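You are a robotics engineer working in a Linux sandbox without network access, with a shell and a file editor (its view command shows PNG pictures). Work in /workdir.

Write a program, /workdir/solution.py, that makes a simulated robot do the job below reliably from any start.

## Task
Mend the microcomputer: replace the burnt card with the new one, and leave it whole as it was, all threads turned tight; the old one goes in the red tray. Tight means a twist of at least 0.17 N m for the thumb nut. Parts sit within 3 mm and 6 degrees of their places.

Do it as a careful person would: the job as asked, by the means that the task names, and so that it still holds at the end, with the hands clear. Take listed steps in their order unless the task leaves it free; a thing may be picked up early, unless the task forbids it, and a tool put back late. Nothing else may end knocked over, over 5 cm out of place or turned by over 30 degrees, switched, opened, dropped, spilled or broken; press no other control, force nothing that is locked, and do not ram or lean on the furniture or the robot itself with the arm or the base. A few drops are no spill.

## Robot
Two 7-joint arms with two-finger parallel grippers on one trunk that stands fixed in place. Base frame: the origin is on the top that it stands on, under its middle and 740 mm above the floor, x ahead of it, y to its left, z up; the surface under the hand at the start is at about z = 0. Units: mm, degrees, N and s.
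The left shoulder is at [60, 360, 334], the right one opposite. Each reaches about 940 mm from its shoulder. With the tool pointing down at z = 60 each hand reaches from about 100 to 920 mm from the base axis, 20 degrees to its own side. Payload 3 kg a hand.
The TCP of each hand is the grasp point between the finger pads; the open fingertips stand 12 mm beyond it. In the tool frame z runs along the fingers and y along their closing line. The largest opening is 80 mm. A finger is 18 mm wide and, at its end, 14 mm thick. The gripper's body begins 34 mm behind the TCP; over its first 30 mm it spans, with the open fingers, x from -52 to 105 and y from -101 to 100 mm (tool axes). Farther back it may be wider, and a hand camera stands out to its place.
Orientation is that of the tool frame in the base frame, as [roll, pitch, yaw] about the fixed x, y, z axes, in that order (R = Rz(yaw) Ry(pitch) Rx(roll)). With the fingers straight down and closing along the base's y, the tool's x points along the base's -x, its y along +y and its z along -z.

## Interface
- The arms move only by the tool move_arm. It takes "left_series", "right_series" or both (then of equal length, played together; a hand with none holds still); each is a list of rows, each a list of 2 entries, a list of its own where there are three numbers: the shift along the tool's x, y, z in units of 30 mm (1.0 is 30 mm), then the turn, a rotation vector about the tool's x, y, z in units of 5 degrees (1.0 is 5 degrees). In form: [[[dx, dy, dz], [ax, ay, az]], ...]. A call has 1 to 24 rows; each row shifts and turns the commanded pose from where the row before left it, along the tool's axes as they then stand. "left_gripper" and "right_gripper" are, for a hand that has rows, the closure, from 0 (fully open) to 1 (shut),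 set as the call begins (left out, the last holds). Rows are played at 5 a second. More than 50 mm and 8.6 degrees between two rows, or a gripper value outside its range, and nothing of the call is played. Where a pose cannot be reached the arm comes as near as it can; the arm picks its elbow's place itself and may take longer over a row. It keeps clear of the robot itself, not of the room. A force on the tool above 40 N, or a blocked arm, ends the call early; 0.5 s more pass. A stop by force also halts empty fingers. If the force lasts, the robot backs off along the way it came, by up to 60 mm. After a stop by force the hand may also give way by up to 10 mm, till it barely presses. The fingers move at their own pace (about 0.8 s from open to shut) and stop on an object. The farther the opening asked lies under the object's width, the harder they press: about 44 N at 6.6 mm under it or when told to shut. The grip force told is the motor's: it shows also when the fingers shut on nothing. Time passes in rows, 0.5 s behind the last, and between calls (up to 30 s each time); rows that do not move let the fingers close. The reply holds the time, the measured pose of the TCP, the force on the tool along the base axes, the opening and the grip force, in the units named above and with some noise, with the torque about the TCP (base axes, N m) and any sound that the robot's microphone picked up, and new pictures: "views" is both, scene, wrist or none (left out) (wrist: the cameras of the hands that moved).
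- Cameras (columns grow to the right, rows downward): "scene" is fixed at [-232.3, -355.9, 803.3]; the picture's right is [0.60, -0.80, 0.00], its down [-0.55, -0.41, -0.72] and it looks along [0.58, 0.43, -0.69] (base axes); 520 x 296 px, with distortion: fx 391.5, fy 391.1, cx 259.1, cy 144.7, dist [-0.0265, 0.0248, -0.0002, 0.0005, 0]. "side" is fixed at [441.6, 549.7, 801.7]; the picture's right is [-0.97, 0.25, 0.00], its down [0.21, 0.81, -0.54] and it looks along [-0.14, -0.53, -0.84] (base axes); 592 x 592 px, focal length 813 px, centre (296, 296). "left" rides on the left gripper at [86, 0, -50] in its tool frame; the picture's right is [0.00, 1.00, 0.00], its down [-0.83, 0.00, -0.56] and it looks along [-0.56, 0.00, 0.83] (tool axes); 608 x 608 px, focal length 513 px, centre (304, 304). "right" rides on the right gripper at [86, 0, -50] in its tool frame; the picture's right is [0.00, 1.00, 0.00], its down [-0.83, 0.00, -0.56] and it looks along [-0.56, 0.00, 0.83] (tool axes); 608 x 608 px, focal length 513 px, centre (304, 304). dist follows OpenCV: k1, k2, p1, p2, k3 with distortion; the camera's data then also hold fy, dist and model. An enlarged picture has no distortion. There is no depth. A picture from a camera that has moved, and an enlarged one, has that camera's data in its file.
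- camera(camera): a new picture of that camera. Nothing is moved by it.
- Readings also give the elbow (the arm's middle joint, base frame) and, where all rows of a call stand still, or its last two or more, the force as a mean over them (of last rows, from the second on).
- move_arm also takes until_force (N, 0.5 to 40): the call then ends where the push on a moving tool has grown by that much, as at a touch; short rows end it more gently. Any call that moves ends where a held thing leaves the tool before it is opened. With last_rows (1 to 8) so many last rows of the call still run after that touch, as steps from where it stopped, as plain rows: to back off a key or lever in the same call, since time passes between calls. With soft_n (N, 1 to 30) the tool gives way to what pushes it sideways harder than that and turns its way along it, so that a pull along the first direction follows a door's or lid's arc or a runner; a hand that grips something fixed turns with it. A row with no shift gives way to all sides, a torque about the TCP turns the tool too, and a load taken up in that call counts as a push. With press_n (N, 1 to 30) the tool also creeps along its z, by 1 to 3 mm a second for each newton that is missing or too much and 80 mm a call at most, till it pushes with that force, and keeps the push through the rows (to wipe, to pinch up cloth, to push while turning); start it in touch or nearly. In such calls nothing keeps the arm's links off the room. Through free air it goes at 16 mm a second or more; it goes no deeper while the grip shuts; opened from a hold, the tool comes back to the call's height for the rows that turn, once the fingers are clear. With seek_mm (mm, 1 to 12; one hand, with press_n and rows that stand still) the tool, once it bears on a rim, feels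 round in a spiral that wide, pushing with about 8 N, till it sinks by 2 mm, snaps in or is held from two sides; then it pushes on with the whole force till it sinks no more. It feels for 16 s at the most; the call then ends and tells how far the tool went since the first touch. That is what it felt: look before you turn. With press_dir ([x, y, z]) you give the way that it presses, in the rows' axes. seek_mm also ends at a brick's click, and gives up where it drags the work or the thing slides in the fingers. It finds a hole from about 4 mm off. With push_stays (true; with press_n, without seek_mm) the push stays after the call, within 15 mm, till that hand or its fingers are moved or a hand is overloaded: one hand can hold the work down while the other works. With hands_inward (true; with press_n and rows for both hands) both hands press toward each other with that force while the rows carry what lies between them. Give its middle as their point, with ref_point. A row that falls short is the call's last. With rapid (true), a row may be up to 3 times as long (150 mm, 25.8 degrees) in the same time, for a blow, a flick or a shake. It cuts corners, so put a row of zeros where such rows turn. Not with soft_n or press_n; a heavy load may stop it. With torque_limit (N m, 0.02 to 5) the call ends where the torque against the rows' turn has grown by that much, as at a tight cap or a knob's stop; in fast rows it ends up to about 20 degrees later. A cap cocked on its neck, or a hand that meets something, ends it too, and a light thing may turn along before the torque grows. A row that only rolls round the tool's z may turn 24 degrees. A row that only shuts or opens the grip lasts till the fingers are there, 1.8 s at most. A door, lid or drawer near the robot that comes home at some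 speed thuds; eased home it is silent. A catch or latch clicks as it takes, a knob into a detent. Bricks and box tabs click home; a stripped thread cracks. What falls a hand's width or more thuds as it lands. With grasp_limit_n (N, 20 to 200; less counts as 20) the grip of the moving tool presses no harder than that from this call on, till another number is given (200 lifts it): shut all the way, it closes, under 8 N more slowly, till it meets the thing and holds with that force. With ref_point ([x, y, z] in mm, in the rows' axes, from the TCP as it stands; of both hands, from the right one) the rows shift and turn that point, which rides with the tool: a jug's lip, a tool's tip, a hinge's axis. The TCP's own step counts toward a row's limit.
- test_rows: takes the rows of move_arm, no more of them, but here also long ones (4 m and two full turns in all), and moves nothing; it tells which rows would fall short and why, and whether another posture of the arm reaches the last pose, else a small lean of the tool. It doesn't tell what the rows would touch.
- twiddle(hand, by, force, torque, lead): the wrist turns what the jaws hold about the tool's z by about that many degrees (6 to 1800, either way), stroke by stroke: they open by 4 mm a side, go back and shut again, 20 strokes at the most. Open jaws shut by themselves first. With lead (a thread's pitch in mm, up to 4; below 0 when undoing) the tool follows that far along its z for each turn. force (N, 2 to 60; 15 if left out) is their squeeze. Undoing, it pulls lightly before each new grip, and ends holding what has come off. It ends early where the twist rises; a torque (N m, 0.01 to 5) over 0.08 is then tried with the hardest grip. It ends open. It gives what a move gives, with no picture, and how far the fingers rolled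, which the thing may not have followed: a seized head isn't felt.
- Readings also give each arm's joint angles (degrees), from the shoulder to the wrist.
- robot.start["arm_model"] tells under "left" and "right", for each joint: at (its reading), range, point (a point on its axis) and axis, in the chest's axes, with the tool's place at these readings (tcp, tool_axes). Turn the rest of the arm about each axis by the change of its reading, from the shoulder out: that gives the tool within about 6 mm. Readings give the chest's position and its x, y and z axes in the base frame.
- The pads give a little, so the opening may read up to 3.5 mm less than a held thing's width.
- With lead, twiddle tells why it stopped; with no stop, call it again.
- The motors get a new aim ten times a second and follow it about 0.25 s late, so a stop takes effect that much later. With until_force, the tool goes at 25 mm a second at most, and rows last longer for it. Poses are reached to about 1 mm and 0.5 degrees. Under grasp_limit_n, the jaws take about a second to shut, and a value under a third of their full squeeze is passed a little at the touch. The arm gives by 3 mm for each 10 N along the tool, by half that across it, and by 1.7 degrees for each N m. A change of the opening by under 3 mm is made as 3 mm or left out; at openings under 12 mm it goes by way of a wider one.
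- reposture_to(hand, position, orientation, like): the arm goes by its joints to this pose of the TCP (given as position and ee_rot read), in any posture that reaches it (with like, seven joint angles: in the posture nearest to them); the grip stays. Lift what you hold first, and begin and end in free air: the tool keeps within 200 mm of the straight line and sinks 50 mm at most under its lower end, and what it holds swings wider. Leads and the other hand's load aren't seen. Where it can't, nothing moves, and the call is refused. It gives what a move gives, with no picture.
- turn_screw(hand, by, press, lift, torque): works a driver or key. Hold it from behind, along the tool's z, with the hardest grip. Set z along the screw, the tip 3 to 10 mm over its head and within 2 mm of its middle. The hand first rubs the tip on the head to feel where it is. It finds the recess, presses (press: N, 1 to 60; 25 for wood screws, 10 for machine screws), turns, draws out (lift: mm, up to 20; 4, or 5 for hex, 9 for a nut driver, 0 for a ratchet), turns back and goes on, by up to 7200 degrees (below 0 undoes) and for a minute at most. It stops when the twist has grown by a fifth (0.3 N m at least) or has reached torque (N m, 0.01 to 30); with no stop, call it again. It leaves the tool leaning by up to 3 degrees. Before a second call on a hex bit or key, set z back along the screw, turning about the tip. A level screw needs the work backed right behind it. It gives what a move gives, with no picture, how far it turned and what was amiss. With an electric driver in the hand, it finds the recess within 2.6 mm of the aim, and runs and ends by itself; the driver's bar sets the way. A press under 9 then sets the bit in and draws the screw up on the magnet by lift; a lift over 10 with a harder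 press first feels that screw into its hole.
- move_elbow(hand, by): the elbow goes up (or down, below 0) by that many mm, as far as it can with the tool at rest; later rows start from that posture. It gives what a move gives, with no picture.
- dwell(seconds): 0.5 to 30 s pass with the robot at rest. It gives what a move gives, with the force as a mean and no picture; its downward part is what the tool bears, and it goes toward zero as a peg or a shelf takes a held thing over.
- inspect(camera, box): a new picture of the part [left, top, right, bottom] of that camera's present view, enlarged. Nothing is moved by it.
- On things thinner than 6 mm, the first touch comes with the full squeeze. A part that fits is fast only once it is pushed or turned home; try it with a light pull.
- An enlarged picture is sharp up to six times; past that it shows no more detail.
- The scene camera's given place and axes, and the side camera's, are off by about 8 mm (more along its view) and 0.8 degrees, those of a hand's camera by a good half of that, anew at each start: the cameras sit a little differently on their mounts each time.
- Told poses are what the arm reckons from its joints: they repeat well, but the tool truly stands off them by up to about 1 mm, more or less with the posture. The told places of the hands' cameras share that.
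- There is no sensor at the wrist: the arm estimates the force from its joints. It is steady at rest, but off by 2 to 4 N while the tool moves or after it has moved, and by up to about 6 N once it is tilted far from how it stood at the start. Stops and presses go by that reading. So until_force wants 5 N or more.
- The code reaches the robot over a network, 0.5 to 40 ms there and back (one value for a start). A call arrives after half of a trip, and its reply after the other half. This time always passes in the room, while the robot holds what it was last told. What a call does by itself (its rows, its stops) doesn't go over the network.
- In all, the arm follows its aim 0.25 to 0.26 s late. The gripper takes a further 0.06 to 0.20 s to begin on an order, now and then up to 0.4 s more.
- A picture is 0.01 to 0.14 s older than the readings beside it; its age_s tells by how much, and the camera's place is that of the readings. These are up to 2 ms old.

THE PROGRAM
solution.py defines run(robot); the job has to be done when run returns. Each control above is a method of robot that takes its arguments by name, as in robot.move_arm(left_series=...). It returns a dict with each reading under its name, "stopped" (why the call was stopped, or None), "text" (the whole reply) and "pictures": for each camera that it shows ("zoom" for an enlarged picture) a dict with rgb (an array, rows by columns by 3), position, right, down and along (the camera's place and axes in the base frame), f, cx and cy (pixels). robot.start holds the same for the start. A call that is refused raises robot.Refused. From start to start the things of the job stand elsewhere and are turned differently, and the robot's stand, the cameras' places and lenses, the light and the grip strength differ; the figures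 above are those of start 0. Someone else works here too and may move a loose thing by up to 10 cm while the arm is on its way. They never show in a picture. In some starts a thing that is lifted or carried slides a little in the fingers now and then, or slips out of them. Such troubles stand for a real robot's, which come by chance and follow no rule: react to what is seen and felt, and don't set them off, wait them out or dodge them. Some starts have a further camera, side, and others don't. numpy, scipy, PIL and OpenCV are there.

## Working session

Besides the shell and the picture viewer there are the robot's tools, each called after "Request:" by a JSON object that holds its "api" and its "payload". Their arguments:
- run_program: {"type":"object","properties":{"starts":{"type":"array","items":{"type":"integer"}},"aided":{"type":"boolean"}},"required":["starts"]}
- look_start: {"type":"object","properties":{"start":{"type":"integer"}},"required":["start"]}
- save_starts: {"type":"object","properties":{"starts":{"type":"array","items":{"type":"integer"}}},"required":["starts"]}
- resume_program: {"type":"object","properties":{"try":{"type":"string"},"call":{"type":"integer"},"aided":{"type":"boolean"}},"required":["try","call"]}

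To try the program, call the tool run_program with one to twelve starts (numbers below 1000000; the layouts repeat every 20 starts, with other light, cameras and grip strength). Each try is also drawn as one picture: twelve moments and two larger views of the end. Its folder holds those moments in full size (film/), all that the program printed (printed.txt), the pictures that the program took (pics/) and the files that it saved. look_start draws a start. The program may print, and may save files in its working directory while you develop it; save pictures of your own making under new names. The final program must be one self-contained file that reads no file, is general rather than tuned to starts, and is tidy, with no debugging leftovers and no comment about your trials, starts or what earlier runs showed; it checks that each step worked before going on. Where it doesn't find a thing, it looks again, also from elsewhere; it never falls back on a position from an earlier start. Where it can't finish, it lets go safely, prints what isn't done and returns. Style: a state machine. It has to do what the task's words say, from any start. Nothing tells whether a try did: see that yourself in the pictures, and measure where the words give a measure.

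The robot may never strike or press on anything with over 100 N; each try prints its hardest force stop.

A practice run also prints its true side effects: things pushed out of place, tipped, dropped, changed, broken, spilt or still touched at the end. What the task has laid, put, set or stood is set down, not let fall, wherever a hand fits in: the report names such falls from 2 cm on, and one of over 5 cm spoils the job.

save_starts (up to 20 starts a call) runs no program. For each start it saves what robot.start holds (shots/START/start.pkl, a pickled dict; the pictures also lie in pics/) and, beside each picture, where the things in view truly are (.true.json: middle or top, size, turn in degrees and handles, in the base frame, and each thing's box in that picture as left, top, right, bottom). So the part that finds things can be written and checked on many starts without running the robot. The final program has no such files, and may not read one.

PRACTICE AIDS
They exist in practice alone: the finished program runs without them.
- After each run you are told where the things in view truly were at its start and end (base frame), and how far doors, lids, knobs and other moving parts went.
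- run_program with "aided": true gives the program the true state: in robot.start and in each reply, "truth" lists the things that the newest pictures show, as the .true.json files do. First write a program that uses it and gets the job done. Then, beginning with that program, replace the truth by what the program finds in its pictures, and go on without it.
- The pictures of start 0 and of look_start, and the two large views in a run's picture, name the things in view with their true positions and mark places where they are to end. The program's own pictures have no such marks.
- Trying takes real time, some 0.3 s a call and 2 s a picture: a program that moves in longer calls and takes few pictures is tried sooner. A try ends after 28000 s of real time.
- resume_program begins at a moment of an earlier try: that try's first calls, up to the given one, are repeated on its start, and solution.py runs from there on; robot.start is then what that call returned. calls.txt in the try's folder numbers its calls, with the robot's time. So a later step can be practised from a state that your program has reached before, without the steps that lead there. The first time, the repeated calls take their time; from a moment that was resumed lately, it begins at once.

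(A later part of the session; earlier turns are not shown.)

```bash
cd /workdir/dev; cat job.py
```

```text
STAND, STANDING_TOP = block((-42, 42), (-24, 24), (-32, -32)), 76.0
PITCH, THREAD = 1.0, 6.3
LOW_TILTS, PIVOT_TILTS = (-25, 50), (-46, 70)


class Job:
    """The state machine and what it knows of the bench."""

    def __init__(self, robot):
        self.robot = robot
        self.left, self.right = Arm(robot, 'left'), Arm(robot, 'right')
        self.arm, self.room, self.slot, self.presses = self.left, None, None, 0
        self.misses, self.looked_from = [], []
        self.cage, self.lid, self.tray = Cage('cage'), Lid('lid'), Tray('red tray')
        self.old, self.new = BurntCard('burnt card'), Card('new card')
        self.nuts = right, left = Nut('right nut', -1), Nut('left nut', 1)
        self.old.twin, self.new.twin, right.twin, left.twin = self.new, self.old, left, right
        # A nut is turned by the arm from the other side, whose wrist has room to roll there.
        self.usual = {right: self.left, left: self.right, self.lid: self.left, self.old: self.left, self.new: self.right}
        self.states = {
            'survey the bench': (self.survey,),
            'undo the right nut': (self.undo, right),
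            'put the right nut aside': (self.park, right),
            'undo the left nut': (self.undo, left),
            'put the left nut aside': (self.park, left),
            'put the lid aside': (self.park, self.lid),
            'pull the burnt card': (self.pull,),
            'lay the burnt card in the tray': (self.scrap,),
            'put the new card in its slot': (self.insert,),
            'press the new card home': (self.seat,),
            'put the lid on': (self.close,),
            'set the right nut on its stud': (self.set_nut, right),
            'tighten the right nut': (self.tighten, right),
            'set the left nut on its stud': (self.set_nut, left),
            'tighten the left nut': (self.tighten, left),
            'take the hands away': (self.withdraw,),
        }

    def run(self, state='survey the bench'):
        """Each state checks its own result. It returns a state to go back to, or None to go on; trouble repeats it."""
        names, entries = list(self.states), Counter()
        while state:
            entries[state] += 1
            if entries[state] > 9:
                return self.give_up(names[names.index(state):])
            action, *things = self.states[state]
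            mark(self, state)  #dev
            try:
                state = action(*things) or (names + [None])[names.index(state) + 1]
            except (Trouble, self.robot.Refused) as trouble:
                print(f'{state}: {trouble}')
                note('TROUBLE', state, trouble)  #dev
                self.back_off()
        print('The microcomputer is mended.')

    def trying(self):
        return suppress(Trouble, self.robot.Refused)

    def back_off(self):
        """Gets the hand free after trouble, and the arm into a good posture."""
        arm = self.arm
        with self.trying():
            if not arm.load and 8 < arm.width < 45:
                arm.open(arm.width + 10)
            if arm.z < 170:
                self.lift() if arm.load else arm.feel(raised(arm.T, 45), 12, 5)
        if arm.twisted and self.room:
            with self.trying():
                arm.raise_elbow()
                self.travel(self.over_cage(arm, 280))
            with self.trying():
                if arm.z > 210:
                    arm.swing(self.over_cage(arm, 300))

    def give_up(self, undone):
        arm = self.arm
        with self.trying():
            if arm.load:
                self.put_down()
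        with self.trying():
            if arm.load:
                arm.feel(raised(arm.T, -arm.z), 6, 4)
        with self.trying():
            if arm.load:
                self.release()
        with self.trying():
            self.withdraw()
        print('Not done:', '; '.join(undone))

    # Moving about

    def over_cage(self, arm, z, y=0.0):
        """A tool pose above the cage, with the camera on the arm's own side."""
        return self.cage.last @ hand_pose(0, y, z - LID_TOP, 90 * arm.sense)

    def route(self, stops, step):
        """A path from the hand through some poses, raised over whatever stands under it, with its cost."""
        arm = self.arm
        path = np.vstack([arm.T[None]] + [arm.path(ends, step, 3)[1:] for ends in zip([arm.T] + stops, stops)])
        safe = np.maximum(self.room.safe_heights(path, arm.cloud), 0 if arm.load else 150)
        safe = np.minimum(np.maximum.accumulate(safe), np.maximum.accumulate(safe[::-1])[::-1])
        path[:, 2, 3] = np.maximum(path[:, 2, 3], maximum_filter1d(safe, 7, mode='nearest'))
        return safe.max() + 4 * np.minimum(arm.strain(path), 40).max() + len(path) / 2, path

    def travel(self, goal, **options):
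        """Brings the working hand to a pose: up, across and down. Where room is tight, it turns at a point off the line."""
        arm = self.arm
        step = 25 if arm.load else 35
        routes = [self.route([goal], step)]
        if routes[0][0] > 280:
            points = [point for radius in (70, 140) for point in arc((arm.T + goal)[:3, 3] / 2, radius, count=8).points]
            routes += [self.route([pose(point, arm.T[:3, :3]), pose(point, goal[:3, :3]), goal], step) for point in points]
        note('    routes', np.round([cost for cost, _ in routes])) if len(routes) > 1 else None  #dev
        path = min(routes, key=first)[1]
        arm.rise(path[0, 2, 3], step)
        arm.go_along(path[::3], step, **options)
        arm.raise_elbow()
        if arm.z > goal[2, 3] + 2:
            arm.descend(goal) if arm.load else arm.go(goal, 20)

    def other(self, arm):
        return self.right if arm is self.left else self.left

    def use(self, arm):
        """Makes this the working arm."""
        if arm is not self.arm:
            self.withdraw()
            self.arm = arm
            arm.swing(arm.round_shoulder(0, 380))
            arm.swing(self.over_cage(arm, 360))
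        if arm.mount is None:
            self.calibrate()
        return arm

    def withdraw(self):
        if self.room:
            self.travel(self.over_cage(self.arm, 360))
        self.arm.stand_by()

    # Looking

    def found(self, thing, T):
        """Notes where a thing is, and with it whatever it stands in or carries."""
        thing.T = thing.last = upright(*T[:3, 3], yaw_of(T)) if tilt_of(T) < thing.level else T
        self.room.place(thing.name, carry(T, thing.cloud))
        compare(thing)  #dev
        if thing is self.new and tilt_of(T) < 10 and abs(T[2, 3] - STANDING_TOP) < 8:
            self.room.place('stand', carry(T, STAND))
        if thing is self.cage and self.cage.closed:
            self.found(self.lid, T)
            for nut in self.nuts:
                if nut.height is not None:
                    self.on_stud(nut, nut.height)

    def stud(self, nut, height):
        """The pose of a nut on its stud, this high above its seat."""
        return self.cage.T @ pose((0, nut.side * STUD_Y, nut.LENGTH + height))

    def on_stud(self, nut, height):
        nut.height = height
        self.found(nut, self.stud(nut, height))

    def spot_cage(self, views):
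        """Finds the closed cage roughly, in pictures by a camera that is not calibrated yet."""
        guesses = [guess for view in views for guess in self.lid.guesses([view], None, SEEMING_HEIGHTS)]
        if not guesses:
            raise Trouble('the microcomputer cannot be found')
        T = max(guesses, key=first)[1]
        self.cage.last = upright(*T[:2, 3], LID_TOP, yaw_of(T))

    def calibrate(self):
        """Finds where the working hand's camera truly sits, from three views of the closed lid."""
        arm, views = self.arm, []
        arm.go(self.over_cage(arm, 300))
        self.spot_cage([arm.look()])
        arm.go(self.over_cage(arm, 220))
        middle = arm.heading(arm.T)
        for yaw in (middle - 90 * arm.sense, middle + 90 * arm.sense, middle):
            arm.roll_to(yaw)
            views.append(arm.look())
        result = calibrate(views, self.cage.last)
        if result is None:
            raise Trouble('the lid is not seen clearly')
        arm.mount, self.cage.T = result
        self.cage.last = self.cage.T
        note('    mount', show(arm.mount))  #dev

    def confirm(self, thing):
        """Checks that a thing is still where it was, and measures it anew. Returns the picture."""
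        view, before = self.arm.look(), thing.T
        merit, T = thing.measure(view)
        if merit < 0.5:
            thing.lose()
            raise Trouble(f'the {thing.name} is not where it was')
        self.found(thing, T)
        if distance(T, before) > 10:
            raise Trouble(f'the {thing.name} has moved')
        return view

    def see_cage(self, arm, z, y=0.0):
        """Measures the cage, which stands loose, with the arm that is to work on it."""
        self.locate(self.cage)
        self.travel(self.over_cage(self.use(arm), z, y))
        return self.confirm(self.cage)

    def regard(self):
        """Measures how the load lies in the fingers."""
        arm, thing = self.arm, self.arm.load
        share, hold = thing.fit_in_hand(arm.look(at_load=True), arm.T, arm.hold)
        if share > 0.5:
            arm.hold = hold
        note('    hold', show(arm.hold), 'lean %.1f share %.2f' % (lean_of(arm.hold), share)); compare(thing, arm.T @ arm.hold)  #dev

    def views_of(self, place, height):
        """Pictures of a place from two sides, by an arm that can take them; none if neither can."""
        wanted = np.array([upright(*place, yaw) @ pose(R=turn('y', tilt)) @ hand_pose(64 - 0.45 * height, 0, height)
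                           for yaw in range(0, 360, 20) for tilt in (0, -15, 20, 40)])
        for arm in [self.arm] if self.arm.load else [self.arm, self.other(self.arm)]:
            tools = wanted.copy()
            tools[:, 2, 3] = np.maximum(tools[:, 2, 3], self.room.safe_heights(tools, arm.cloud))
            eyes = carry_each(tools, EYE[None])[:, 0]
            sights = (eyes - place) / np.linalg.norm(eyes - place, axis=1)[:, None]
            hidden = self.room.gap(np.linspace(place, eyes, 16, axis=1)[:, 2:], 4) < 0
            costs = (arm.strain(tools) + (tools - wanted)[:, 2, 3] / 8 + 12 * hidden + 5 * np.arccos(-tools[:, 2, 2].clip(-1, 1))
                     + np.abs(arm.heading(tools) - arm.heading(arm.T)) / 90
                     + 2 * sum(np.linalg.norm(eyes - eye, axis=1) < 40 for eye in self.looked_from))
            chosen = []
            for k in np.argsort(costs)[:np.sum(costs < 22)]:
                if np.all(sights[chosen] @ sights[k] < 0.9) and arm.reaches(tools[k]):
                    chosen.append(k)
                if len(chosen) == 2:
                    self.use(arm)
                    self.looked_from += list(eyes[chosen])
                    return [self.travel(T, opening=None if arm.load else 80) or arm.look() for T in tools[chosen]]
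        return []

    def places_to_examine(self, thing):
        """Under its last place; then wherever something like it shows, over wider and wider rings about that."""
        near, tried = thing.middle, []
        yield np.r_[near[:2], min(near[2], self.room.height(near[None], 12) + 15)]
        for radius, count in ((0, 1), (170, 6), (340, 10)):
            places = arc(near * (1, 1, 0), radius, count=count).points
            for place in places[self.room.height(places[:, None], 0) < Room.WALL]:
                for score, T in thing.candidates(self.views_of(place, 290))[:4]:
                    spot = carry(T, thing.centre)
                    if np.linalg.norm(spot - place) < 220 and all(np.linalg.norm(spot - other) > 25 for other in tried):
                        tried.append(spot)
                        yield spot

    def locate(self, thing):
        """Seeks a thing that is lost. A nut may turn out to have fallen on its stud."""
        if thing.T is not None or thing is self.arm.load:
            return
        self.looked_from, best = [], (0, None)
        for count, place in enumerate(self.places_to_examine(thing)):
            best = max(best, thing.identify(self.views_of(place, 150), place), key=first)
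            note('    examine', thing.name, place, round(best[0], 2), show(best[1]))  #dev
            if best[0] > max(1.13 - 0.03 * count, 1):
                break
        if best[0] < 0.95:
            raise Trouble(f'the {thing.name} cannot be found')
        self.found(thing, best[1])
        if thing in self.nuts and thing.bottom > LID_TOP - 5 and tilt_of(thing.T) < 20:
            self.see_cage(self.arm, 200)
            offset = carry(inv(self.stud(thing, 0)), thing.T[:3, 3])
            if np.hypot(*offset[:2]) < 4 and offset[2] < THREAD + 3:
                self.on_stud(thing, offset[2])

    # Taking and putting

    def able(self, thing, arm, hold):
        """True if this arm can bring a thing to its place, holding it this way round."""
        if thing in (self.lid, self.new):
            goal = self.cage.last if thing is self.lid else self.cage.slot(self.slot)
            yaw = arm.heading(goal @ inv(hold))
            return np.isfinite(arm.strain(hand_pose(*goal[:3, 3], yaw)))
        return arm is self.usual[thing]

    def hindrance(self, thing, arm, hold):
        """0 for a hold in which a thing can go to its place; else a cost for the changes of grip it needs."""
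        lean, across = lean_of(hold), abs(hold[1, 2])
        beyond = max(thing.leans[0] - lean, lean - thing.leans[1], 0)
        return 30 * (not self.able(thing, arm, hold)) + (30 + beyond / 3) * (beyond > 0) + 90 * across * (across > 0.3)

    def plan_grip(self, thing):
        """The arm and tool pose of the best way to take a thing."""
        tools = np.array(thing.grips(thing.T))
        self.room.remove(thing.name)
        crowding = np.maximum(*(self.room.crowding(drawn_back(tools, back), thing.opening) for back in (0, 25)))
        self.room.place(thing.name, carry(thing.T, thing.cloud))
        options = []
        for cost, T in zip(crowding[crowding < 100], tools[crowding < 100]):
            hold = inv(T) @ thing.T
            cost += 0.15 * abs(lean_of(hold)) + 30 * abs(hold[1, 2])
            cost += 12 * sum(distance(T, miss) < 15 and angle_between(T, miss) < 12 for miss in self.misses)
            options += [(cost + arm.strain(T) + 8 * (arm is not self.usual[thing]) + self.hindrance(thing, arm, hold), arm, T)
                        for arm in (self.left, self.right)]
        for cost, arm, T in sorted(options, key=first):
            if arm.reaches(T) and arm.reaches(drawn_back(T, 45)):
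                note('    grip', arm.hand, round(cost, 1), show(T))  #dev
                return arm, T
        raise Trouble(f'there is no way to take the {thing.name}')

    def take(self, thing):
        self.locate(thing)
        arm, grip = self.plan_grip(thing)
        self.use(arm)
        self.travel(drawn_back(grip, 45), opening=thing.opening)
< truncated lines 311-379 >
..., carry(spot, footprint) * (1, 1, 0))
        self.travel(raised(spot @ tool, 30))
        self.lower(spot @ tool)
        self.room.remove('doubtful spot')

    def put_down(self):
        """Puts the load on the bench, as nearly at rest as the hand allows, where it can be taken in a better grip."""
        arm, thing, lean = self.arm, self.arm.load, lean_of(self.arm.hold)
        wanted = min((wrap(lean + rest) for rest in thing.rests), key=lambda tilt: abs(tilt - 15))
        tilt = np.clip(wanted, *LOW_TILTS)
        again = hand_pose(0, 0, 18, 0, np.clip(wrap(tilt - lean), *LOW_TILTS))
        taker = arm if self.able(thing, arm, arm.hold) else self.other(arm)
        self.touch_bench(self.resting(tilt), (taker, again), (arm, again), (arm, raised(self.resting(tilt), 4)))
        self.release(steady=abs(wanted - tilt) < 5 and tilt_of(arm.T @ arm.hold) < 15)
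        if thing.T is not None:
            self.confirm(thing)

    def pivot(self):
        """Stands the card on the bench and, gripping it lightly, swings the hand about its tab till it is in line."""
        arm, card, lean = self.arm, self.arm.load, lean_of(self.arm.hold)
        hinge = carry(arm.hold, (0, 0, -5))
        swung = pose(hinge) @ pose(R=turn('y', -lean)) @ pose(-hinge)
        self.touch_bench(self.resting(lean), (arm, self.resting(lean) @ swung))
        count = int(np.ceil(abs(lean) / 12))
        for _ in range(count):
            arm.play([STILL] + [[[0, 0, 0], [0, -lean / count / 20, 0]]] * 4, 0, grasp_limit_n=20,
                     ref_point=hinge.tolist(), press_n=8, press_dir=(-arm.T[2, :3]).tolist())
        arm.hold = inv(swung) @ arm.hold
        arm.shut(card)
        arm.go(raised(arm.T, 20), 5)
        self.regard()

    def fetch(self, thing):
        """Gets a thing into a hand that can bring it to its place; if need be, by way of the bench."""
        for _ in range(6):
            if self.arm.load is not thing:
                self.take(thing)
            arm = self.arm
            if not self.hindrance(thing, arm, arm.hold):
                return arm
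            if thing is self.new and self.able(thing, arm, arm.hold) and PIVOT_TILTS[0] < lean_of(arm.hold) < PIVOT_TILTS[1]:
                self.pivot()
            else:
                self.put_down()
        raise Trouble(f'the {thing.name} cannot be got into a good grip')

    def aim(self, thing):
        """Measures the load once more, over its place."""
        self.regard()
        if self.hindrance(thing, self.arm, self.arm.hold):
            raise Trouble(f'the {thing.name} has turned in the fingers')

    # The states

    def survey(self):
        arm, views = self.left, []
        for either in (self.left, self.right):
            either.rise(400)
        self.right.stand_by()
        for x, y in ((410, 450), (320, 140), (300, -110)):
            arm.swing(hand_pose(x, y, 430, 0, 34))
            views.append(arm.look())
        self.spot_cage(views)
        arm.swing(self.over_cage(arm, 360))
        self.calibrate()
        for view in views:
            view.T = view.told @ arm.mount
        self.room = Room(views, [self.left.shoulder, self.right.shoulder])
        self.found(self.cage, self.cage.T)
        for thing, z in ((self.tray, 0), (self.new, STANDING_TOP)):
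            guesses = [(score - tilt_of(T) / 300 - distance(T, self.cage.T) / 1500, T) for k in range(3)
                       for score, T in thing.guesses(views[k:] + views[:k], None, [z + thing.centre[2]])]
            score, T = max(guesses, key=first, default=(0, None))
            note('    survey', thing.name, round(score, 2), show(T))  #dev
            if score > 0.3:
                self.found(thing, upright(*carry(T, thing.centre)[:2], z, yaw_of(T)))
            thing.lose(thing.T if score > 0.3 else self.cage.T)

    def grip_on_stud(self, nut, yaw):
        """Takes a fresh grip on a nut that sits on its stud, at this yaw of the wrist."""
        arm = self.arm
        arm.roll_to(yaw, opening=nut.opening - 3)
        grip = nut.grip(nut.T, hand_pose(0, 0, 0, yaw)[:3, :3])
        if arm.z > grip[2, 3] + 10:
            arm.go(raised(grip, 20), 10)
            touched = arm.feel(grip, 8, 4)
        else:
            touched = arm.go(grip)
        if touched or not arm.shut(nut):
            nut.lose()
            raise Trouble(f'the fingers missed the {nut.name}')

    def undo(self, nut):
        if nut.height is None:
            return
        arm = self.usual[nut]
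        self.see_cage(arm, 165, nut.side * STUD_Y)
        low, high = arm.roll_range(nut.middle)
        for _ in range(14):
            self.grip_on_stud(nut, low)
            if arm.roll_to(high):
                raise Trouble(f'the {nut.name} does not turn')
            self.on_stud(nut, min(nut.height + PITCH * (high - low) / 360, THREAD))
            before = arm.z
            if nut.height > THREAD / 2 and not arm.feel(raised(arm.T, 6), 5, 1):
                nut.T, nut.height = raised(nut.T, arm.z - before), None
                self.hold(nut)
                return self.lift()
            arm.open(nut.opening - 3)
        raise Trouble(f'the {nut.name} does not come off')

    def park(self, thing):
        """Puts a thing down, upright and with room about it. One that has fallen like that may stay."""
        if self.arm.load is not thing:
            self.locate(thing)
            if thing in self.nuts and thing.height is not None:
                return f'undo the {thing.name}'
            self.room.remove(thing.name)
            clear = self.room.height(carry(thing.T, thing.cloud), 8) < 1
            arm, grip = self.plan_grip(thing)
            if clear and tilt_of(thing.T) < thing.level and not self.hindrance(thing, arm, inv(grip) @ thing.T):
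                return None
            self.take(thing)
        self.put_down()
        return f'put the {thing.name} aside'

    def plan_lay(self, arm, hold):
        """The cost and tool pose for holding the burnt card as flat as the room allows, its low edge in the tray."""
        tools = np.array([self.tray.T @ hand_pose(0, 0, 0, yaw, tilt) for tilt in range(-25, 56, 5) for yaw in range(0, 360, 10)])
        cards, costs = tools @ hold, []
        for tool, card in zip(tools, cards):
            down = -card[:2, 2] / (np.linalg.norm(card[:2, 2]) + 1e-6)
            tool[:2, 3] += self.tray.T[:2, 3] - carry(card, (0, 0, -70))[:2] + 35 * down
            tool[2, 3] += Tray.FLOOR - carry(tool @ hold, self.old.cloud)[:, 2].min()
            steep = abs(90 - tilt_of(card))
            costs.append(max(steep, 30) + 100 * (steep > 68) + 0.2 * abs(wrap(yaw_of(tool) - yaw_of(self.tray.T), 90)))
        costs = costs + arm.strain(tools) + self.room.crowding(tools, self.old.opening)
        return next(((costs[k], tools[k]) for k in np.argsort(costs) if costs[k] < 130 and arm.reaches(tools[k])), (np.inf, None))

    def pull(self):
        card = self.old
        if self.slot is not None and (card.T is None or self.arm.load):
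            return
        self.use(self.left)
        self.locate(self.tray)
        view = self.see_cage(self.left, 165)
        yellow = painted([view], np.array([self.cage.slot(y) for y in Cage.SLOTS]), Card.paint[:1])
        note('    slots', yellow)  #dev
        if yellow.max() < 0.15:
            raise Trouble('none of the cards is like the new one')
        self.slot = Cage.SLOTS[yellow.argmax()]
        self.found(card, self.cage.slot(self.slot))
        grips = [self.slot_grip(card, self.left, tilt) for tilt in (0, -15, 25)]
        costs = [self.plan_lay(self.left, inv(grip) @ card.T)[0] for grip in grips]
        note('    lays', np.array(costs))  #dev
        self.grasp_in_slot(card, grips[np.argmin(np.add(costs, (0, 12, 12)))])
        self.cage.filled = [y for y in Cage.SLOTS if y != self.slot]
        self.lift()

    def slot_grip(self, card, arm, tilt):
        like = card.T @ hand_pose(0, 0, 0, 90 * arm.sense, tilt)
        return min(card.grips(card.T), key=lambda T: angle_between(T, like))

    def grasp_in_slot(self, card, grip):
        self.arm.go(drawn_back(grip, 45), opening=card.opening)
        self.grasp(card, grip)

    def scrap(self):
        card, tray = self.old, self.tray
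        self.locate(tray)
        if self.arm.load is not card:
            self.locate(card)
            offset = carry(inv(tray.T) @ card.T, (0, 0, -35))
            if np.abs(offset[:2]).max() < 30 and offset[2] < 22:
                return None
            self.take(card)
        goal = self.plan_lay(self.arm, self.arm.hold)[1]
        note('    lay', show(goal))  #dev
        if goal is None:
            self.put_down()
            raise Trouble('the tray cannot be reached in this grip')
        self.travel(raised(goal, 45))
        before = tray.T
        self.confirm(tray)
        self.lower(pose(tray.T[:3, 3] - before[:3, 3]) @ goal)
        self.release(steady=False)
        return 'lay the burnt card in the tray'

    def in_slot(self, T):
        """True if a card at this pose stands in the slot's guides."""
        offset = inv(self.cage.slot(self.slot)) @ T
        return np.all(np.abs(offset[:3, 3]) < (3, 5, 6)) and angle_between(offset, pose()) < 6

    def insert(self):
        card = self.new
        if not self.arm.load:
            self.use(self.right)
            self.locate(card)
        self.locate(self.cage)
        if not self.arm.load and self.in_slot(card.T):
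            return
        arm = self.fetch(card)
        self.travel(raised(self.cage.slot(self.slot), 90) @ inv(arm.hold))
        self.confirm(self.cage)
        arm.descend(raised(self.cage.slot(self.slot), 50) @ inv(arm.hold))
        self.aim(card)
        self.confirm(self.cage)
        goal = self.cage.slot(self.slot) @ inv(arm.hold)
        arm.settle(raised(goal, 42))
        arm.feel(raised(goal, -3), 8, 2)
        if arm.z > goal[2, 3] + 5:
            raise Trouble('the new card does not go into its slot')

    def seat(self):
        """The card is home when it has snapped in, or stands as low as the others after being pressed twice."""
        card = self.new
        self.locate(self.cage)
        self.locate(card)
        if not self.in_slot(self.arm.T @ self.arm.hold if self.arm.load else card.T):
            return 'put the new card in its slot'
        if not self.arm.load:
            self.see_cage(self.right, 165)
            self.found(card, self.cage.slot(self.slot))
            self.grasp_in_slot(card, self.slot_grip(card, self.right, 0))
        arm = self.arm
        arm.play([STILL] * 10, press_n=28, press_dir=(-arm.T[2, :3]).tolist())
        snapped, self.presses = 'snap' in arm.reply['text'], self.presses + 1
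        arm.play(arm.rows([arm.T, raised(arm.T, 9)], 3))
        self.release()
        view = self.see_cage(arm, 165)
        T, share = fit([view], Model(card.solids[:1]), self.cage.slot(self.slot), (2, 0.3, 3, 0, 2, 0), (12, 6, 3, 2))
        note('    seated', snapped, show(inv(self.cage.slot(self.slot)) @ T), share); compare(card, T)  #dev
        if not snapped and (self.presses < 2 or T[2, 3] > self.cage.slot(self.slot)[2, 3] + 1.5):
            raise Trouble('the new card has not snapped in')
        self.cage.filled = Cage.SLOTS

    def lid_is_on(self):
        return distance(self.lid.T, self.cage.last) < 3.5 and angle_between(self.lid.T, self.cage.last) < 2

    def close(self):
        lid = self.lid
        if self.arm.load is not lid:
            self.locate(lid)
            if self.lid_is_on():
                self.cage.closed = True
                return self.found(self.cage, upright(*lid.T[:2, 3], LID_TOP, yaw_of(lid.T)))
            if lid.bottom < LID_TOP / 2:
                self.see_cage(self.plan_grip(lid)[0], 165)
        arm = self.fetch(lid)
        self.travel(raised(self.cage.last, 30) @ inv(arm.hold))
        self.aim(lid)
        goal = self.cage.last @ inv(arm.hold)
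        arm.settle(raised(goal, 16))
        arm.feel(raised(goal, -6), 7, 1.5)
        if arm.z > goal[2, 3] + 2:
            self.put_down()
            raise Trouble('the lid does not go over the studs')
        self.release()
        self.confirm(lid)
        return 'put the lid on'

    def nut_over_stud(self, nut, height):
        """The tool pose that holds a nut upright, with its foot over the stud, this high above its seat."""
        arm = self.arm
        tool = self.over_cage(arm, 0) @ pose(R=turn('y', lean_of(arm.hold)))
        foot = (0, 0, -nut.LENGTH)
        return pose(carry(self.stud(nut, height), foot) - carry(tool @ arm.hold, foot)) @ tool

    def set_nut(self, nut):
        self.locate(self.cage)
        self.locate(nut)
        if nut.height is not None:
            return
        arm = self.fetch(nut)
        self.travel(self.nut_over_stud(nut, 30))
        self.confirm(self.cage)
        self.aim(nut)
        seat = self.nut_over_stud(nut, 0)
        arm.settle(raised(seat, 14))
        arm.feel(raised(seat, 2), 5, 1)
        if arm.z > seat[2, 3] + THREAD + 2:
            arm.play([STILL] * 2, press_n=6, seek_mm=3)
        if arm.z > seat[2, 3] + THREAD + 2:
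            raise Trouble(f'the {nut.name} does not go over its stud')
        self.release()
        self.on_stud(nut, THREAD)

    def gauge(self, nut):
        """Measures how far a nut on its stud stands above its seat."""
        T, share = fit([self.arm.look()], nut.model_at(nut.T), nut.T, (0.7, 0.7, 2, 0, 0, 0), (12, 6, 3, 2))
        note('    height', show(T), round(share, 2)); compare(nut, T)  #dev
        if share > 0.5:
            self.on_stud(nut, nut.height + T[2, 3] - nut.T[2, 3])

    def tighten(self, nut):
        """Runs the nut down in long strokes, pressing till the thread has caught, and then pulls it tight."""
        again = f'set the {nut.name} on its stud'
        if nut.height is None:
            return again
        arm = self.usual[nut]
        self.see_cage(arm, 165, nut.side * STUD_Y)
        low, high = arm.roll_range(nut.middle)
        for stroke in range(14):
            self.grip_on_stud(nut, high)
            press = {'press_n': 5} if nut.height > THREAD - 1.2 else {}
            stopped = arm.roll_to(low, torque_limit=0.3, **press)
            self.on_stud(nut, nut.height - PITCH * (high - arm.heading(arm.T)) / 360)
            arm.open(nut.opening - 3)
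            self.gauge(nut)
            if stopped or (stroke > 3 and nut.height > THREAD - 1.2):
                break
        if nut.height > 1.5:
            self.undo(nut)
            return again
        self.grip_on_stud(nut, (low + high) / 2)
        arm.read(self.robot.twiddle(hand=arm.hand, by=360, force=15, torque=0.3, lead=PITCH))
        if 'rose to the torque' not in arm.reply['text']:
            raise Trouble(f'the {nut.name} is not tight yet')
        self.see_cage(arm, 165, nut.side * STUD_Y)
        return None


def run(robot):
    robot = Counted(robot)  #dev
    return develop(robot, Job)  #dev
    Job(robot).run()
```

```bash
cd /workdir/dev; sed -n 305,385p job.py
```

```text
    def take(self, thing):
        self.locate(thing)
        arm, grip = self.plan_grip(thing)
        self.use(arm)
        self.travel(drawn_back(grip, 45), opening=thing.opening)
        self.confirm(thing)
        self.grasp(thing, min(thing.grips(thing.T), key=lambda T: angle_between(T, grip)))
        self.lift()

    def grasp(self, thing, grip):
        arm = self.arm
        arm.go(drawn_back(grip, 35), 10)
        touched = arm.feel(drawn_back(grip, 6), 9, 5) or arm.feel(grip, 6, 1.5)
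        missed = distance(arm.T, grip) > 3.5
        if touched:
            arm.go(drawn_back(arm.T, 2))
        if missed or not arm.shut(thing):
            thing.lose()
            self.misses.append(grip)
            raise Trouble(f'the fingers missed the {thing.name}')
        self.hold(thing)

    def hold(self, thing):
        self.arm.load, self.arm.hold = thing, thing.squared(inv(self.arm.T) @ thing.T)
        self.room.remove(thing.name)
        if thing is self.lid:
            self.cage.closed = False

    def lift(self):
        """Lifts the load clear of its seat. A card that stands askew is first set straight, so that it does not bind."""
        arm, thing = self.arm, self.arm.load
        T = arm.T @ arm.hold
        if isinstance(thing, Card) and 3 < tilt_of(T) < 25:
            straight = upright(*carry(T, (0, 0, -55)), yaw_of(T)) @ pose((0, 0, 55))
            arm.feel(straight @ inv(arm.hold), 10)
        start = arm.T
        if arm.feel(raised(start, thing.lift), thing.pull, 2.5) or arm.force[2] < -11:
            if arm.feel(raised(start, -3), min(thing.pull, 12), 2):
                self.release(steady=False)
            raise Trouble(f'the {thing.name} is caught')
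        if isinstance(thing, Card):
            self.regard()

    def lower(self, goal):
        """Lowers the load till it touches; that has to be at about the goal's height."""
        arm = self.arm
        if arm.feel(raised(goal, 10), 9, 5):
            raise Trouble(f'something was in the way of the {arm.load.name}')
        arm.feel(raised(goal, -8), 5, 1.2)

    def release(self, steady=True):
        """Lets the load go and draws the hand back. Unless it stands steady, it has to be sought afterwards."""
        arm, thing = self.arm, self.arm.load
        self.found(thing, arm.T @ arm.hold)
        if not steady:
            thing.lose()
        arm.open(thing.opening)
        arm.go(drawn_back(arm.T, 45), 15)

    def resting(self, tilt):
        """The tool pose over the origin, at this tilt, in which the hand or its load just touches the bench."""
        tool = hand_pose(0, 0, 0, 0, tilt)
        return raised(tool, -carry(tool, self.arm.cloud)[:, 2].min())

    def touch_bench(self, tool, *next_uses):
        """Sets the load on a free spot that also suits the first of the next uses (arm, tool pose) that it can."""
        arm, thing = self.arm, self.arm.load
        footprint = carry(tool @ arm.hold, thing.cloud)
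        spots = (self.room.free_spot([(arm, raised(tool, 4)), use], footprint, thing.opening) for use in next_uses)
        spot = next((spot for spot in spots if spot is not None), None)
        note('    spot', show(spot))  #dev
        if spot is None:
            raise Trouble(f'there is no room for the {thing.name}')
        self.room.place('doubtful spot', carry(spot, footprint) * (1, 1, 0))
        self.travel(raised(spot @ tool, 30))
        self.lower(spot @ tool)
        self.room.remove('doubtful spot')

    def put_down(self):
        """Puts the load on the bench, as nearly at rest as the hand allows, where it can be taken in a better grip."""
```

```bash
cd /workdir/dev; cat arm.py room.py
```

```text
POINT_DOWN = turn('y', 180)
STILL = [[0, 0, 0], [0, 0, 0]]
FINGERTIP, EYE = 13.3, np.array([86, 0, -50])
HAND_BODY = np.vstack([block((-20, 20), (-101, 101), (-34, -34), 20), block((-52, -52), (-18, 18), (-85, -45), 20),
                       block((66, 110), (-24, 24), (-62, -36), 26), block((-30, 30), (-101, 101), (-100, -100), 40)]
                      + [arc((0, 0, z), radius, count=16).points for radius, z in ((88, -105), (70, -170), (70, -250))])


class Trouble(Exception):
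    """A step did not go as it should."""


def hand_pose(x, y, z, yaw=0.0, tilt=0.0):
    """Fingers down; at yaw 0 they close along y. A tilt of 34 makes the camera look straight down."""
    return pose((x, y, z), turn('z', yaw) @ POINT_DOWN @ turn('y', tilt))


def lean_of(hold):
    """The tilt of the hand at which a thing held like this is upright."""
    return np.degrees(np.arctan2(hold[0, 2], -hold[2, 2]))


def finger_cloud(opening):
    finger = block((-9, 9), (opening / 2 + 2, opening / 2 + 14), (-8, FINGERTIP), 12)
    return np.vstack([finger, finger * (1, -1, 1)])


class Arm:
    """One arm with its gripper and hand camera. `load` is the thing it holds, `hold` that thing's pose in the tool."""

    def __init__(self, robot, hand):
        self.robot, self.hand = robot, hand
        self.sense = 1 if hand == 'right' else -1
        model = robot.start['arm_model'][hand]
        chest = pose(robot.start['chest position'], np.transpose(robot.start['chest axes']))
        self.pivots, self.axes = carry(chest, model['point']), model['axis'] @ chest[:3, :3].T
        self.home, self.home_angles = chest @ pose(model['tcp'], np.transpose(model['tool_axes'])), model['at']
        self.limits = np.transpose(model['range'])
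        self.shoulder = self.pivots[0, :2]
        self.mount = self.load = self.hold = None
        self.barred, self.twisted = [], False
        self.read(robot.start)

    def read(self, reply):
        self.reply = reply
        self.T = pose(reply[self.hand + '_position'],
                      Rot.from_euler('xyz', reply[self.hand + '_ee_rot'], degrees=True).as_matrix())
        self.width, self.force = reply[self.hand + '_width'], reply[self.hand + '_wrist_force']
        trace(self)  #dev
        if self.load and (self.width < 0.6 * self.load.width or 'left the tool' in (reply['stopped'] or '')):
            thing, self.load = self.load, None
            thing.lose(self.T @ self.hold)
            raise Trouble(f'the {thing.name} slipped out of the fingers')
        return reply['stopped']

    @property
    def z(self):
        return self.T[2, 3]

    @property
    def cloud(self):
        """Points on the hand and its load, in the tool frame."""
        return np.vstack([HAND_BODY, finger_cloud(self.width)] + ([carry(self.hold, self.load.cloud)] if self.load else []))

    def bearing(self, p):
        """Direction and distance of a point from the shoulder's upright axis."""
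        d = np.asarray(p)[..., :2] - self.shoulder
        return np.degrees(np.arctan2(d[..., 1], d[..., 0])), np.hypot(d[..., 0], d[..., 1])

    def roll_range(self, p):
        """The lowest and highest yaw that the wrist allows at a point."""
        middle = self.bearing(p)[0] + 45 * self.sense
        return middle - 140, middle + 140

    def heading(self, T):
        """The yaw of a tool pose, counted so that the wrist never has to pass its stop."""
        middle = np.mean(self.roll_range(T[..., :3, 3]), 0)
        return middle + wrap(np.degrees(np.arctan2(-T[..., 0, 1], T[..., 1, 1])) - middle)

    def strain(self, T):
        """A cost for tool poses near the limits of the arm or near the robot itself; infinite beyond the limits."""
        wrist = T[..., :3, 3] - 207 * T[..., :3, 2]
        radius = self.bearing(wrist)[1]
        outward = np.degrees(np.arcsin(np.sum(T[..., :2, 2] * (wrist[..., :2] - self.shoulder), -1) / radius))
        bend = (radius - 330) / 9 + (wrist[..., 2] - 207) / 7 - outward
        trunk, other = (np.linalg.norm(wrist[..., :2] - place, axis=-1) for place in (0, self.shoulder * (1, -1)))
        roll = np.abs(self.heading(T) - np.mean(self.roll_range(T[..., :3, 3]), 0))
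        cost = (10 * (ramp(radius, 325, 280) + ramp(radius, 690, 760) + ramp(roll, 115, 145)) + roll / 60
                + 20 * (ramp(trunk, 160, 110) + ramp(other, 270, 170) + ramp(bend, 10, -25)))
        return np.where((radius > 280) & (radius < 760) & (roll < 145) & (bend > -28), cost, np.inf)

    def tool_at(self, angles):
        T = pose()
        turns = Rot.from_rotvec(self.axes * np.subtract(angles, self.home_angles)[:, None], degrees=True)
        for pivot, R in zip(self.pivots, turns.as_matrix()):
            T = T @ pose(pivot - R @ pivot, R)
        return T @ self.home

    def posture(self, T):
        """Joint angles that reach a tool pose with the elbow uppermost, or None."""
        if np.isinf(self.strain(T)):
            return None

        def errors(angles):
            miss = inv(T) @ self.tool_at(angles)
            return np.r_[miss[:3, 3], 3 * Rot.from_matrix(miss[:3, :3]).as_rotvec(degrees=True), 0.03 * angles[2]]

        direction = self.bearing(carry(T, (0, 0, -207)))[0]
        start = np.array([self.sense * direction, 0, 0, 130, 0, 50, self.sense * (direction - self.heading(T))])
        low, high = self.limits.copy()
        low[[2, 4, 5]], high[[2, 4]] = (-25, -75, -28), (25, 75)
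        found = least_squares(errors, np.clip(start, low + 1, high - 1), bounds=(low, high), x_scale=30, max_nfev=30)
        return found.x if np.abs(found.fun[:6]).max() < 1 else None

    def reaches(self, T):
        """True if the arm can come down on a pose, and has not failed to get to one like it before."""
        if sum(np.linalg.norm((T - other)[:2, 3]) < 45 and angle_between(T, other) < 22 for other in self.barred) > 1:
            return False
        return self.posture(T) is not None and self.posture(raised(T, 70)) is not None

    def path(self, ends, step, finer=1):
        """Poses along the straight line between two, or along an arc where the line passes too near the shoulder."""
        places = np.array([T[:3, 3] for T in ends])
        yaws = [self.heading(T) for T in ends]
        leans = [turn('z', -yaw) @ T[:3, :3] for yaw, T in zip(yaws, ends)]
        lean = Rot.from_matrix(leans[0].T @ leans[1]).as_rotvec()
        angle = abs(yaws[1] - yaws[0]) + np.degrees(np.linalg.norm(lean))
        count = finer * int(np.ceil(max(np.linalg.norm(places[1] - places[0]) / step, angle / 8.4, 1)))
        points = np.linspace(*places, count + 1)
        directions, radii = self.bearing(places)
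        if self.bearing(points)[1].min() < min(320, *radii) - 2:
            directions, radii = np.radians(np.linspace(*directions, count + 1)), np.linspace(*radii, count + 1)
            points[:, :2] = self.shoulder + radii[:, None] * np.c_[np.cos(directions), np.sin(directions)]
        return np.array([pose(point, turn('z', np.interp(s, (0, 1), yaws)) @ leans[0] @ Rot.from_rotvec(s * lean).as_matrix())
                         for point, s in zip(points, np.linspace(0, 1, count + 1))])

    def play(self, rows, opening=None, **options):
        """Plays rows. Returns why they were stopped, or None."""
        if opening is not None:
            options[self.hand + '_gripper'] = float(1 - opening / 80)
        for start in range(0, len(rows), 24):
            stopped = self.read(self.robot.move_arm(**{self.hand + '_series': rows[start:start + 24]}, **options))
            if stopped or 'out of reach' in self.reply['text']:
                return stopped
        return None

    def rows(self, path, step):
        """The rows that lead from the present pose through all of a path but its first pose."""
        poses, rows = [self.T], []
        for T in path[1:]:
            count = int(np.ceil(max(distance(T, poses[-1]) / (1.3 * step), angle_between(T, poses[-1]) / 8.55))) or 1
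            turned = Rot.from_matrix(poses[-1][:3, :3].T @ T[:3, :3]).as_rotvec() / count
            for point in np.linspace(poses[-1][:3, 3], T[:3, 3], count + 1)[1:]:
                rows.append([(carry(inv(poses[-1]), point) / 30).tolist(), (np.degrees(turned) / 5).tolist()])
                poses.append(pose(point, poses[-1][:3, :3] @ Rot.from_rotvec(turned).as_matrix()))
        return rows

    def follow(self, path, step, **options):
        """Moves along a path. True if something stopped the hand; where the arm falls short, it goes back."""
        if self.play(self.rows(path, step), **options):
            return True
        if distance(self.T, path[-1]) > 8 or angle_between(self.T, path[-1]) > 5:
            self.barred += [path[-1]] * (2 if distance(self.T, path[-1]) < 40 else 1)
            self.twisted = True
            reached = np.argmin([distance(self.T, T) + angle_between(self.T, T) for T in path])
            self.play(self.rows(path[reached::-1], step), until_force=9)
            raise Trouble(f'the {self.hand} hand did not get where it was sent')
        return False

    def go_along(self, path, step, **options):
        if self.follow(path, step, **options):
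            raise Trouble(f'something was in the way of the {self.hand} hand')

    def go(self, goal, step=35.0, **options):
        """Moves through free air."""
        self.go_along(self.path((self.T, goal), step), step, **options)

    def descend(self, goal):
        """Moves toward a pose near things, ready to stop."""
        self.go(goal, 5, until_force=9)

    def settle(self, goal):
        """Comes down on a pose in short moves, each of which corrects what the one before missed."""
        for height in (5, 2, 0):
            self.go(raised(goal, height), 5)

    def feel(self, goal, force=6.0, step=2.0):
        """Moves slowly toward a pose. True if something stopped the hand on the way."""
        return self.follow(self.path((self.T, goal), step), step, until_force=force)

    def rise(self, z, step=35.0):
        if self.z < z - 1:
            self.go(raised(self.T, z - self.z), step)

    def raise_elbow(self):
        """Brings the elbow uppermost again if it has sagged to one side."""
        toward_wrist = self.bearing(carry(self.T, (0, 0, -207)))[0]
        toward_elbow, radius = self.bearing(self.reply[self.hand + '_elbow'])
        if radius * abs(np.sin(np.radians(toward_elbow - toward_wrist))) > 90:
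            self.read(self.robot.move_elbow(hand=self.hand, by=300))

    def swing(self, goal):
        """Moves by the joints, high over everything, into the posture with the elbow uppermost."""
        angles = self.posture(goal)
        if angles is None:
            raise Trouble(f'a place is out of the {self.hand} arm\'s reach')
        self.read(self.robot.reposture_to(
            hand=self.hand, position=goal[:3, 3].tolist(), like=angles.tolist(),
            orientation=Rot.from_matrix(goal[:3, :3]).as_euler('xyz', degrees=True).tolist()))
        self.twisted = False

    def round_shoulder(self, direction, radius):
        x, y = self.shoulder + radius * turn('z', direction * self.sense)[:2, 0]
        return hand_pose(x, y, 400, direction * self.sense)

    def stand_by(self):
        """Swings the raised arm out to its own side, out of the other's way."""
        self.swing(self.round_shoulder(0, 380))
        self.swing(self.round_shoulder(-85, 590))

    def roll_to(self, yaw, **options):
        """Turns about the fingers' axis. Returns why it was stopped, or None."""
        degrees = self.heading(self.T) - yaw
        count = int(np.ceil(abs(degrees) / 23.9)) or 1
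        return self.play([[[0, 0, 0], [0, 0, degrees / count / 5]]] * count, **options)

    def open(self, opening):
        self.load = None
        self.play([STILL], opening)

    def shut(self, thing):
        """Grips a thing. True if the fingers stopped at about its width."""
        self.play([STILL], 0, grasp_limit_n=thing.squeeze)
        return 0.6 * thing.width < self.width < thing.width + 4

    def look(self, at_load=False):
        """A new picture, in which the fingers count as screens; so does the load, unless it is what is looked at."""
        screens = [(FINGER, self.T @ pose(R=turn('z', side)) @ pose((0, self.width / 2, 0))) for side in (0, 180)]
        if self.load and not at_load:
            screens += [(solid, self.T @ self.hold) for solid in self.load.solids]
        return View(self.robot.camera(camera=self.hand)['pictures'][self.hand], self.mount, screens)


class Room:
    """Heights of what stands on the bench, on a grid; what was not seen to be bare top counts as tall."""
    CELL, CORNER, SHAPE = 4.0, np.array([-60.0, -620.0]), (190, 350)
    UNKNOWN, WALL = 130.0, 400.0

    def __init__(self, views, shoulders):
        self.xy = self.CORNER + self.CELL * np.stack(np.indices(self.SHAPE), -1)
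        pixels = [view.project(np.dstack([self.xy, np.zeros(self.SHAPE)])) for view in views]
        seen = np.array([view.sees(uv) for view, uv in zip(views, pixels)])
        warm, green = np.moveaxis([view.sample(view.hues, uv) for view, uv in zip(views, pixels)], -1, 0)
        plain = seen & (np.abs(green - np.median(green[seen])) < 0.3)
        mat, wood = np.percentile(warm[plain], (6, 80))
        bare = plain & ((np.abs(warm - mat) < 0.16) | (np.abs(warm - wood - 0.14) < 0.33))
        blocked = cv2.morphologyEx((~bare.any(0)).astype(np.uint8), cv2.MORPH_OPEN, np.ones((3, 3)))
        self.fixed = np.where(seen.any(0), self.UNKNOWN * blocked, self.WALL)
        self.add_leaflet(blocked * seen.any(0), 1 - blocked)
        robot = [((0, 0), 90, 110), ((-20, 0), 50, self.WALL)] + [(shoulder, 104, self.WALL) for shoulder in shoulders]
        for centre, radius, height in robot:
            self.fixed[np.linalg.norm(self.xy - centre, axis=-1) < radius] = height
        self.things, self.grown = {}, {}

    def add_leaflet(self, blocked, bare):
        """Finds the leaning board of the leaflet, the one tall thing near the work, as a wedge."""
        steps = self.CELL * np.arange(-70, 71)
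        grid = np.stack(np.meshgrid(steps, steps, indexing='ij'), -1)
        evidence = cv2.copyMakeBorder(np.float32(blocked) - bare, 70, 70, 70, 70, cv2.BORDER_CONSTANT)
        best, foot = 0.6, None
        for yaw in range(-40, 41, 2):
            depth, along = np.moveaxis(grid @ turn('z', yaw)[:2, :2], -1, 0)
            board = (depth >= 0) & (depth < 60) & (np.abs(along) < 210)
            around = (depth > -30) & (depth < 60) & (np.abs(along) < 240)
            score = cv2.matchTemplate(evidence, np.float32(2 * board) - around, cv2.TM_CCORR) / around.sum()
            cell = np.unravel_index(score.argmax(), score.shape)
            if score[cell] > best:
                best, foot = score[cell], upright(*self.xy[cell], 0, yaw)
        note('leaflet', round(best, 2), show(foot))  #dev
        if foot is not None:
            depth, along = np.moveaxis((self.xy - foot[:2, 3]) @ foot[:2, :2], -1, 0)
            wedge = (depth > -12) & (np.abs(along) < 215)
            self.fixed[wedge] = np.where(depth > 200, self.WALL, np.clip(2 * depth + 15, 0, 270))[wedge]

    def cells(self, points):
        cells = np.round((points[..., :2] - self.CORNER) / self.CELL).astype(int)
        return tuple(np.moveaxis(np.clip(cells, 0, np.subtract(self.SHAPE, 1)), -1, 0))

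    def spread(self, heights, margin):
        size = 2 * round(margin / self.CELL) + 1
        return cv2.dilate(heights, cv2.getStructuringElement(cv2.MORPH_ELLIPSE, (size, size)))

    def place(self, name, points):
        """Notes where a known thing stands now. The first time, it takes the place of its blot in the map."""
        heights = np.zeros(self.SHAPE)
        np.maximum.at(heights, self.cells(points), np.maximum(points[:, 2], 2))
        if name not in self.things:
            outline = cv2.convexHull(np.int32(np.column_stack(self.cells(points)[::-1])))
            blot = self.spread(cv2.fillConvexPoly(np.zeros(self.SHAPE, np.uint8), outline, 1), 24)
            self.fixed[(blot > 0) & (self.fixed == self.UNKNOWN)] = 0
        self.things[name], self.grown = heights, {}

    def remove(self, name):
        self.things[name], self.grown = np.zeros(self.SHAPE), {}

    def gap(self, points, margin=10):
        """How far each set of points (..., n, 3) stays above what stands within `margin` of it."""
        if margin not in self.grown:
            self.grown[margin] = self.spread(np.max([self.fixed, *self.things.values()], 0), margin)
        return np.min(points[..., 2] - self.grown[margin][self.cells(points)], -1)

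    def height(self, points, margin):
        """The height of the tallest thing within `margin` of each set of points, seen from above."""
        return -self.gap(points * (1, 1, 0), margin)

    def crowding(self, tools, opening):
        """A cost for each tool pose: 0 where the hand is well clear of everything, 50 or more where it may touch."""
        body, fingers = carry_each(tools, HAND_BODY), carry_each(tools, finger_cloud(opening))
        return sum(cost * (self.gap(body, margin) < 4) + cost / 2 * (self.gap(fingers, margin) < 0.5)
                   for margin, cost in ((4, 100), (12, 10), (20, 3)))

    def safe_heights(self, tools, cloud):
        """For each tool pose, the height at which a cloud (tool frame) is well clear of what is below it."""
        points = carry_each(tools, cloud) - tools[:, None, 2:3, 3] * UP
        return np.minimum(np.maximum(15 - self.gap(points), 30 - points[..., 2].min(1)), 350)

    def free_spot(self, uses, footprint, opening):
        """The best shift and turn along the bench for a thing's footprint and the (arm, tool pose) pairs that go with it."""
        places = np.dstack([self.xy, np.zeros(self.SHAPE)])[::4, ::4].reshape(-1, 1, 3)
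        frames = nudge([(*place, 0, 0, yaw) for place in places[self.height(places, 30) < 1, 0] for yaw in range(0, 360, 15)])
        arm, tools = uses[0][0], frames @ uses[0][1]
        costs = (np.linalg.norm((tools - arm.T)[:, :2, 3], axis=1) + 0.6 * np.abs(arm.heading(tools) - arm.heading(arm.T))
                 + 8 * sum(user.strain(frames @ T) for user, T in uses) + 100 * (self.height(frames[:, None, :3, 3], 120) > 200))
        order = np.argsort(costs)[:np.isfinite(costs).sum()]
        for some in np.array_split(order, len(order) // 4000 + 1):
            under = carry_each(frames[some], footprint)
            crowding = sum(self.crowding(frames[some] @ T, opening) for _, T in uses)
            crowding = crowding + sum(cost * (self.height(under, margin) > 1) for margin, cost in ((16, 100), (28, 8), (44, 4)))
            best = np.argsort(costs[some] + 12 * crowding)
            for frame in frames[some][best[crowding[best] < 30][:40]]:
                if all(user.reaches(frame @ T) for user, T in uses):
                    return frame
        return None
```

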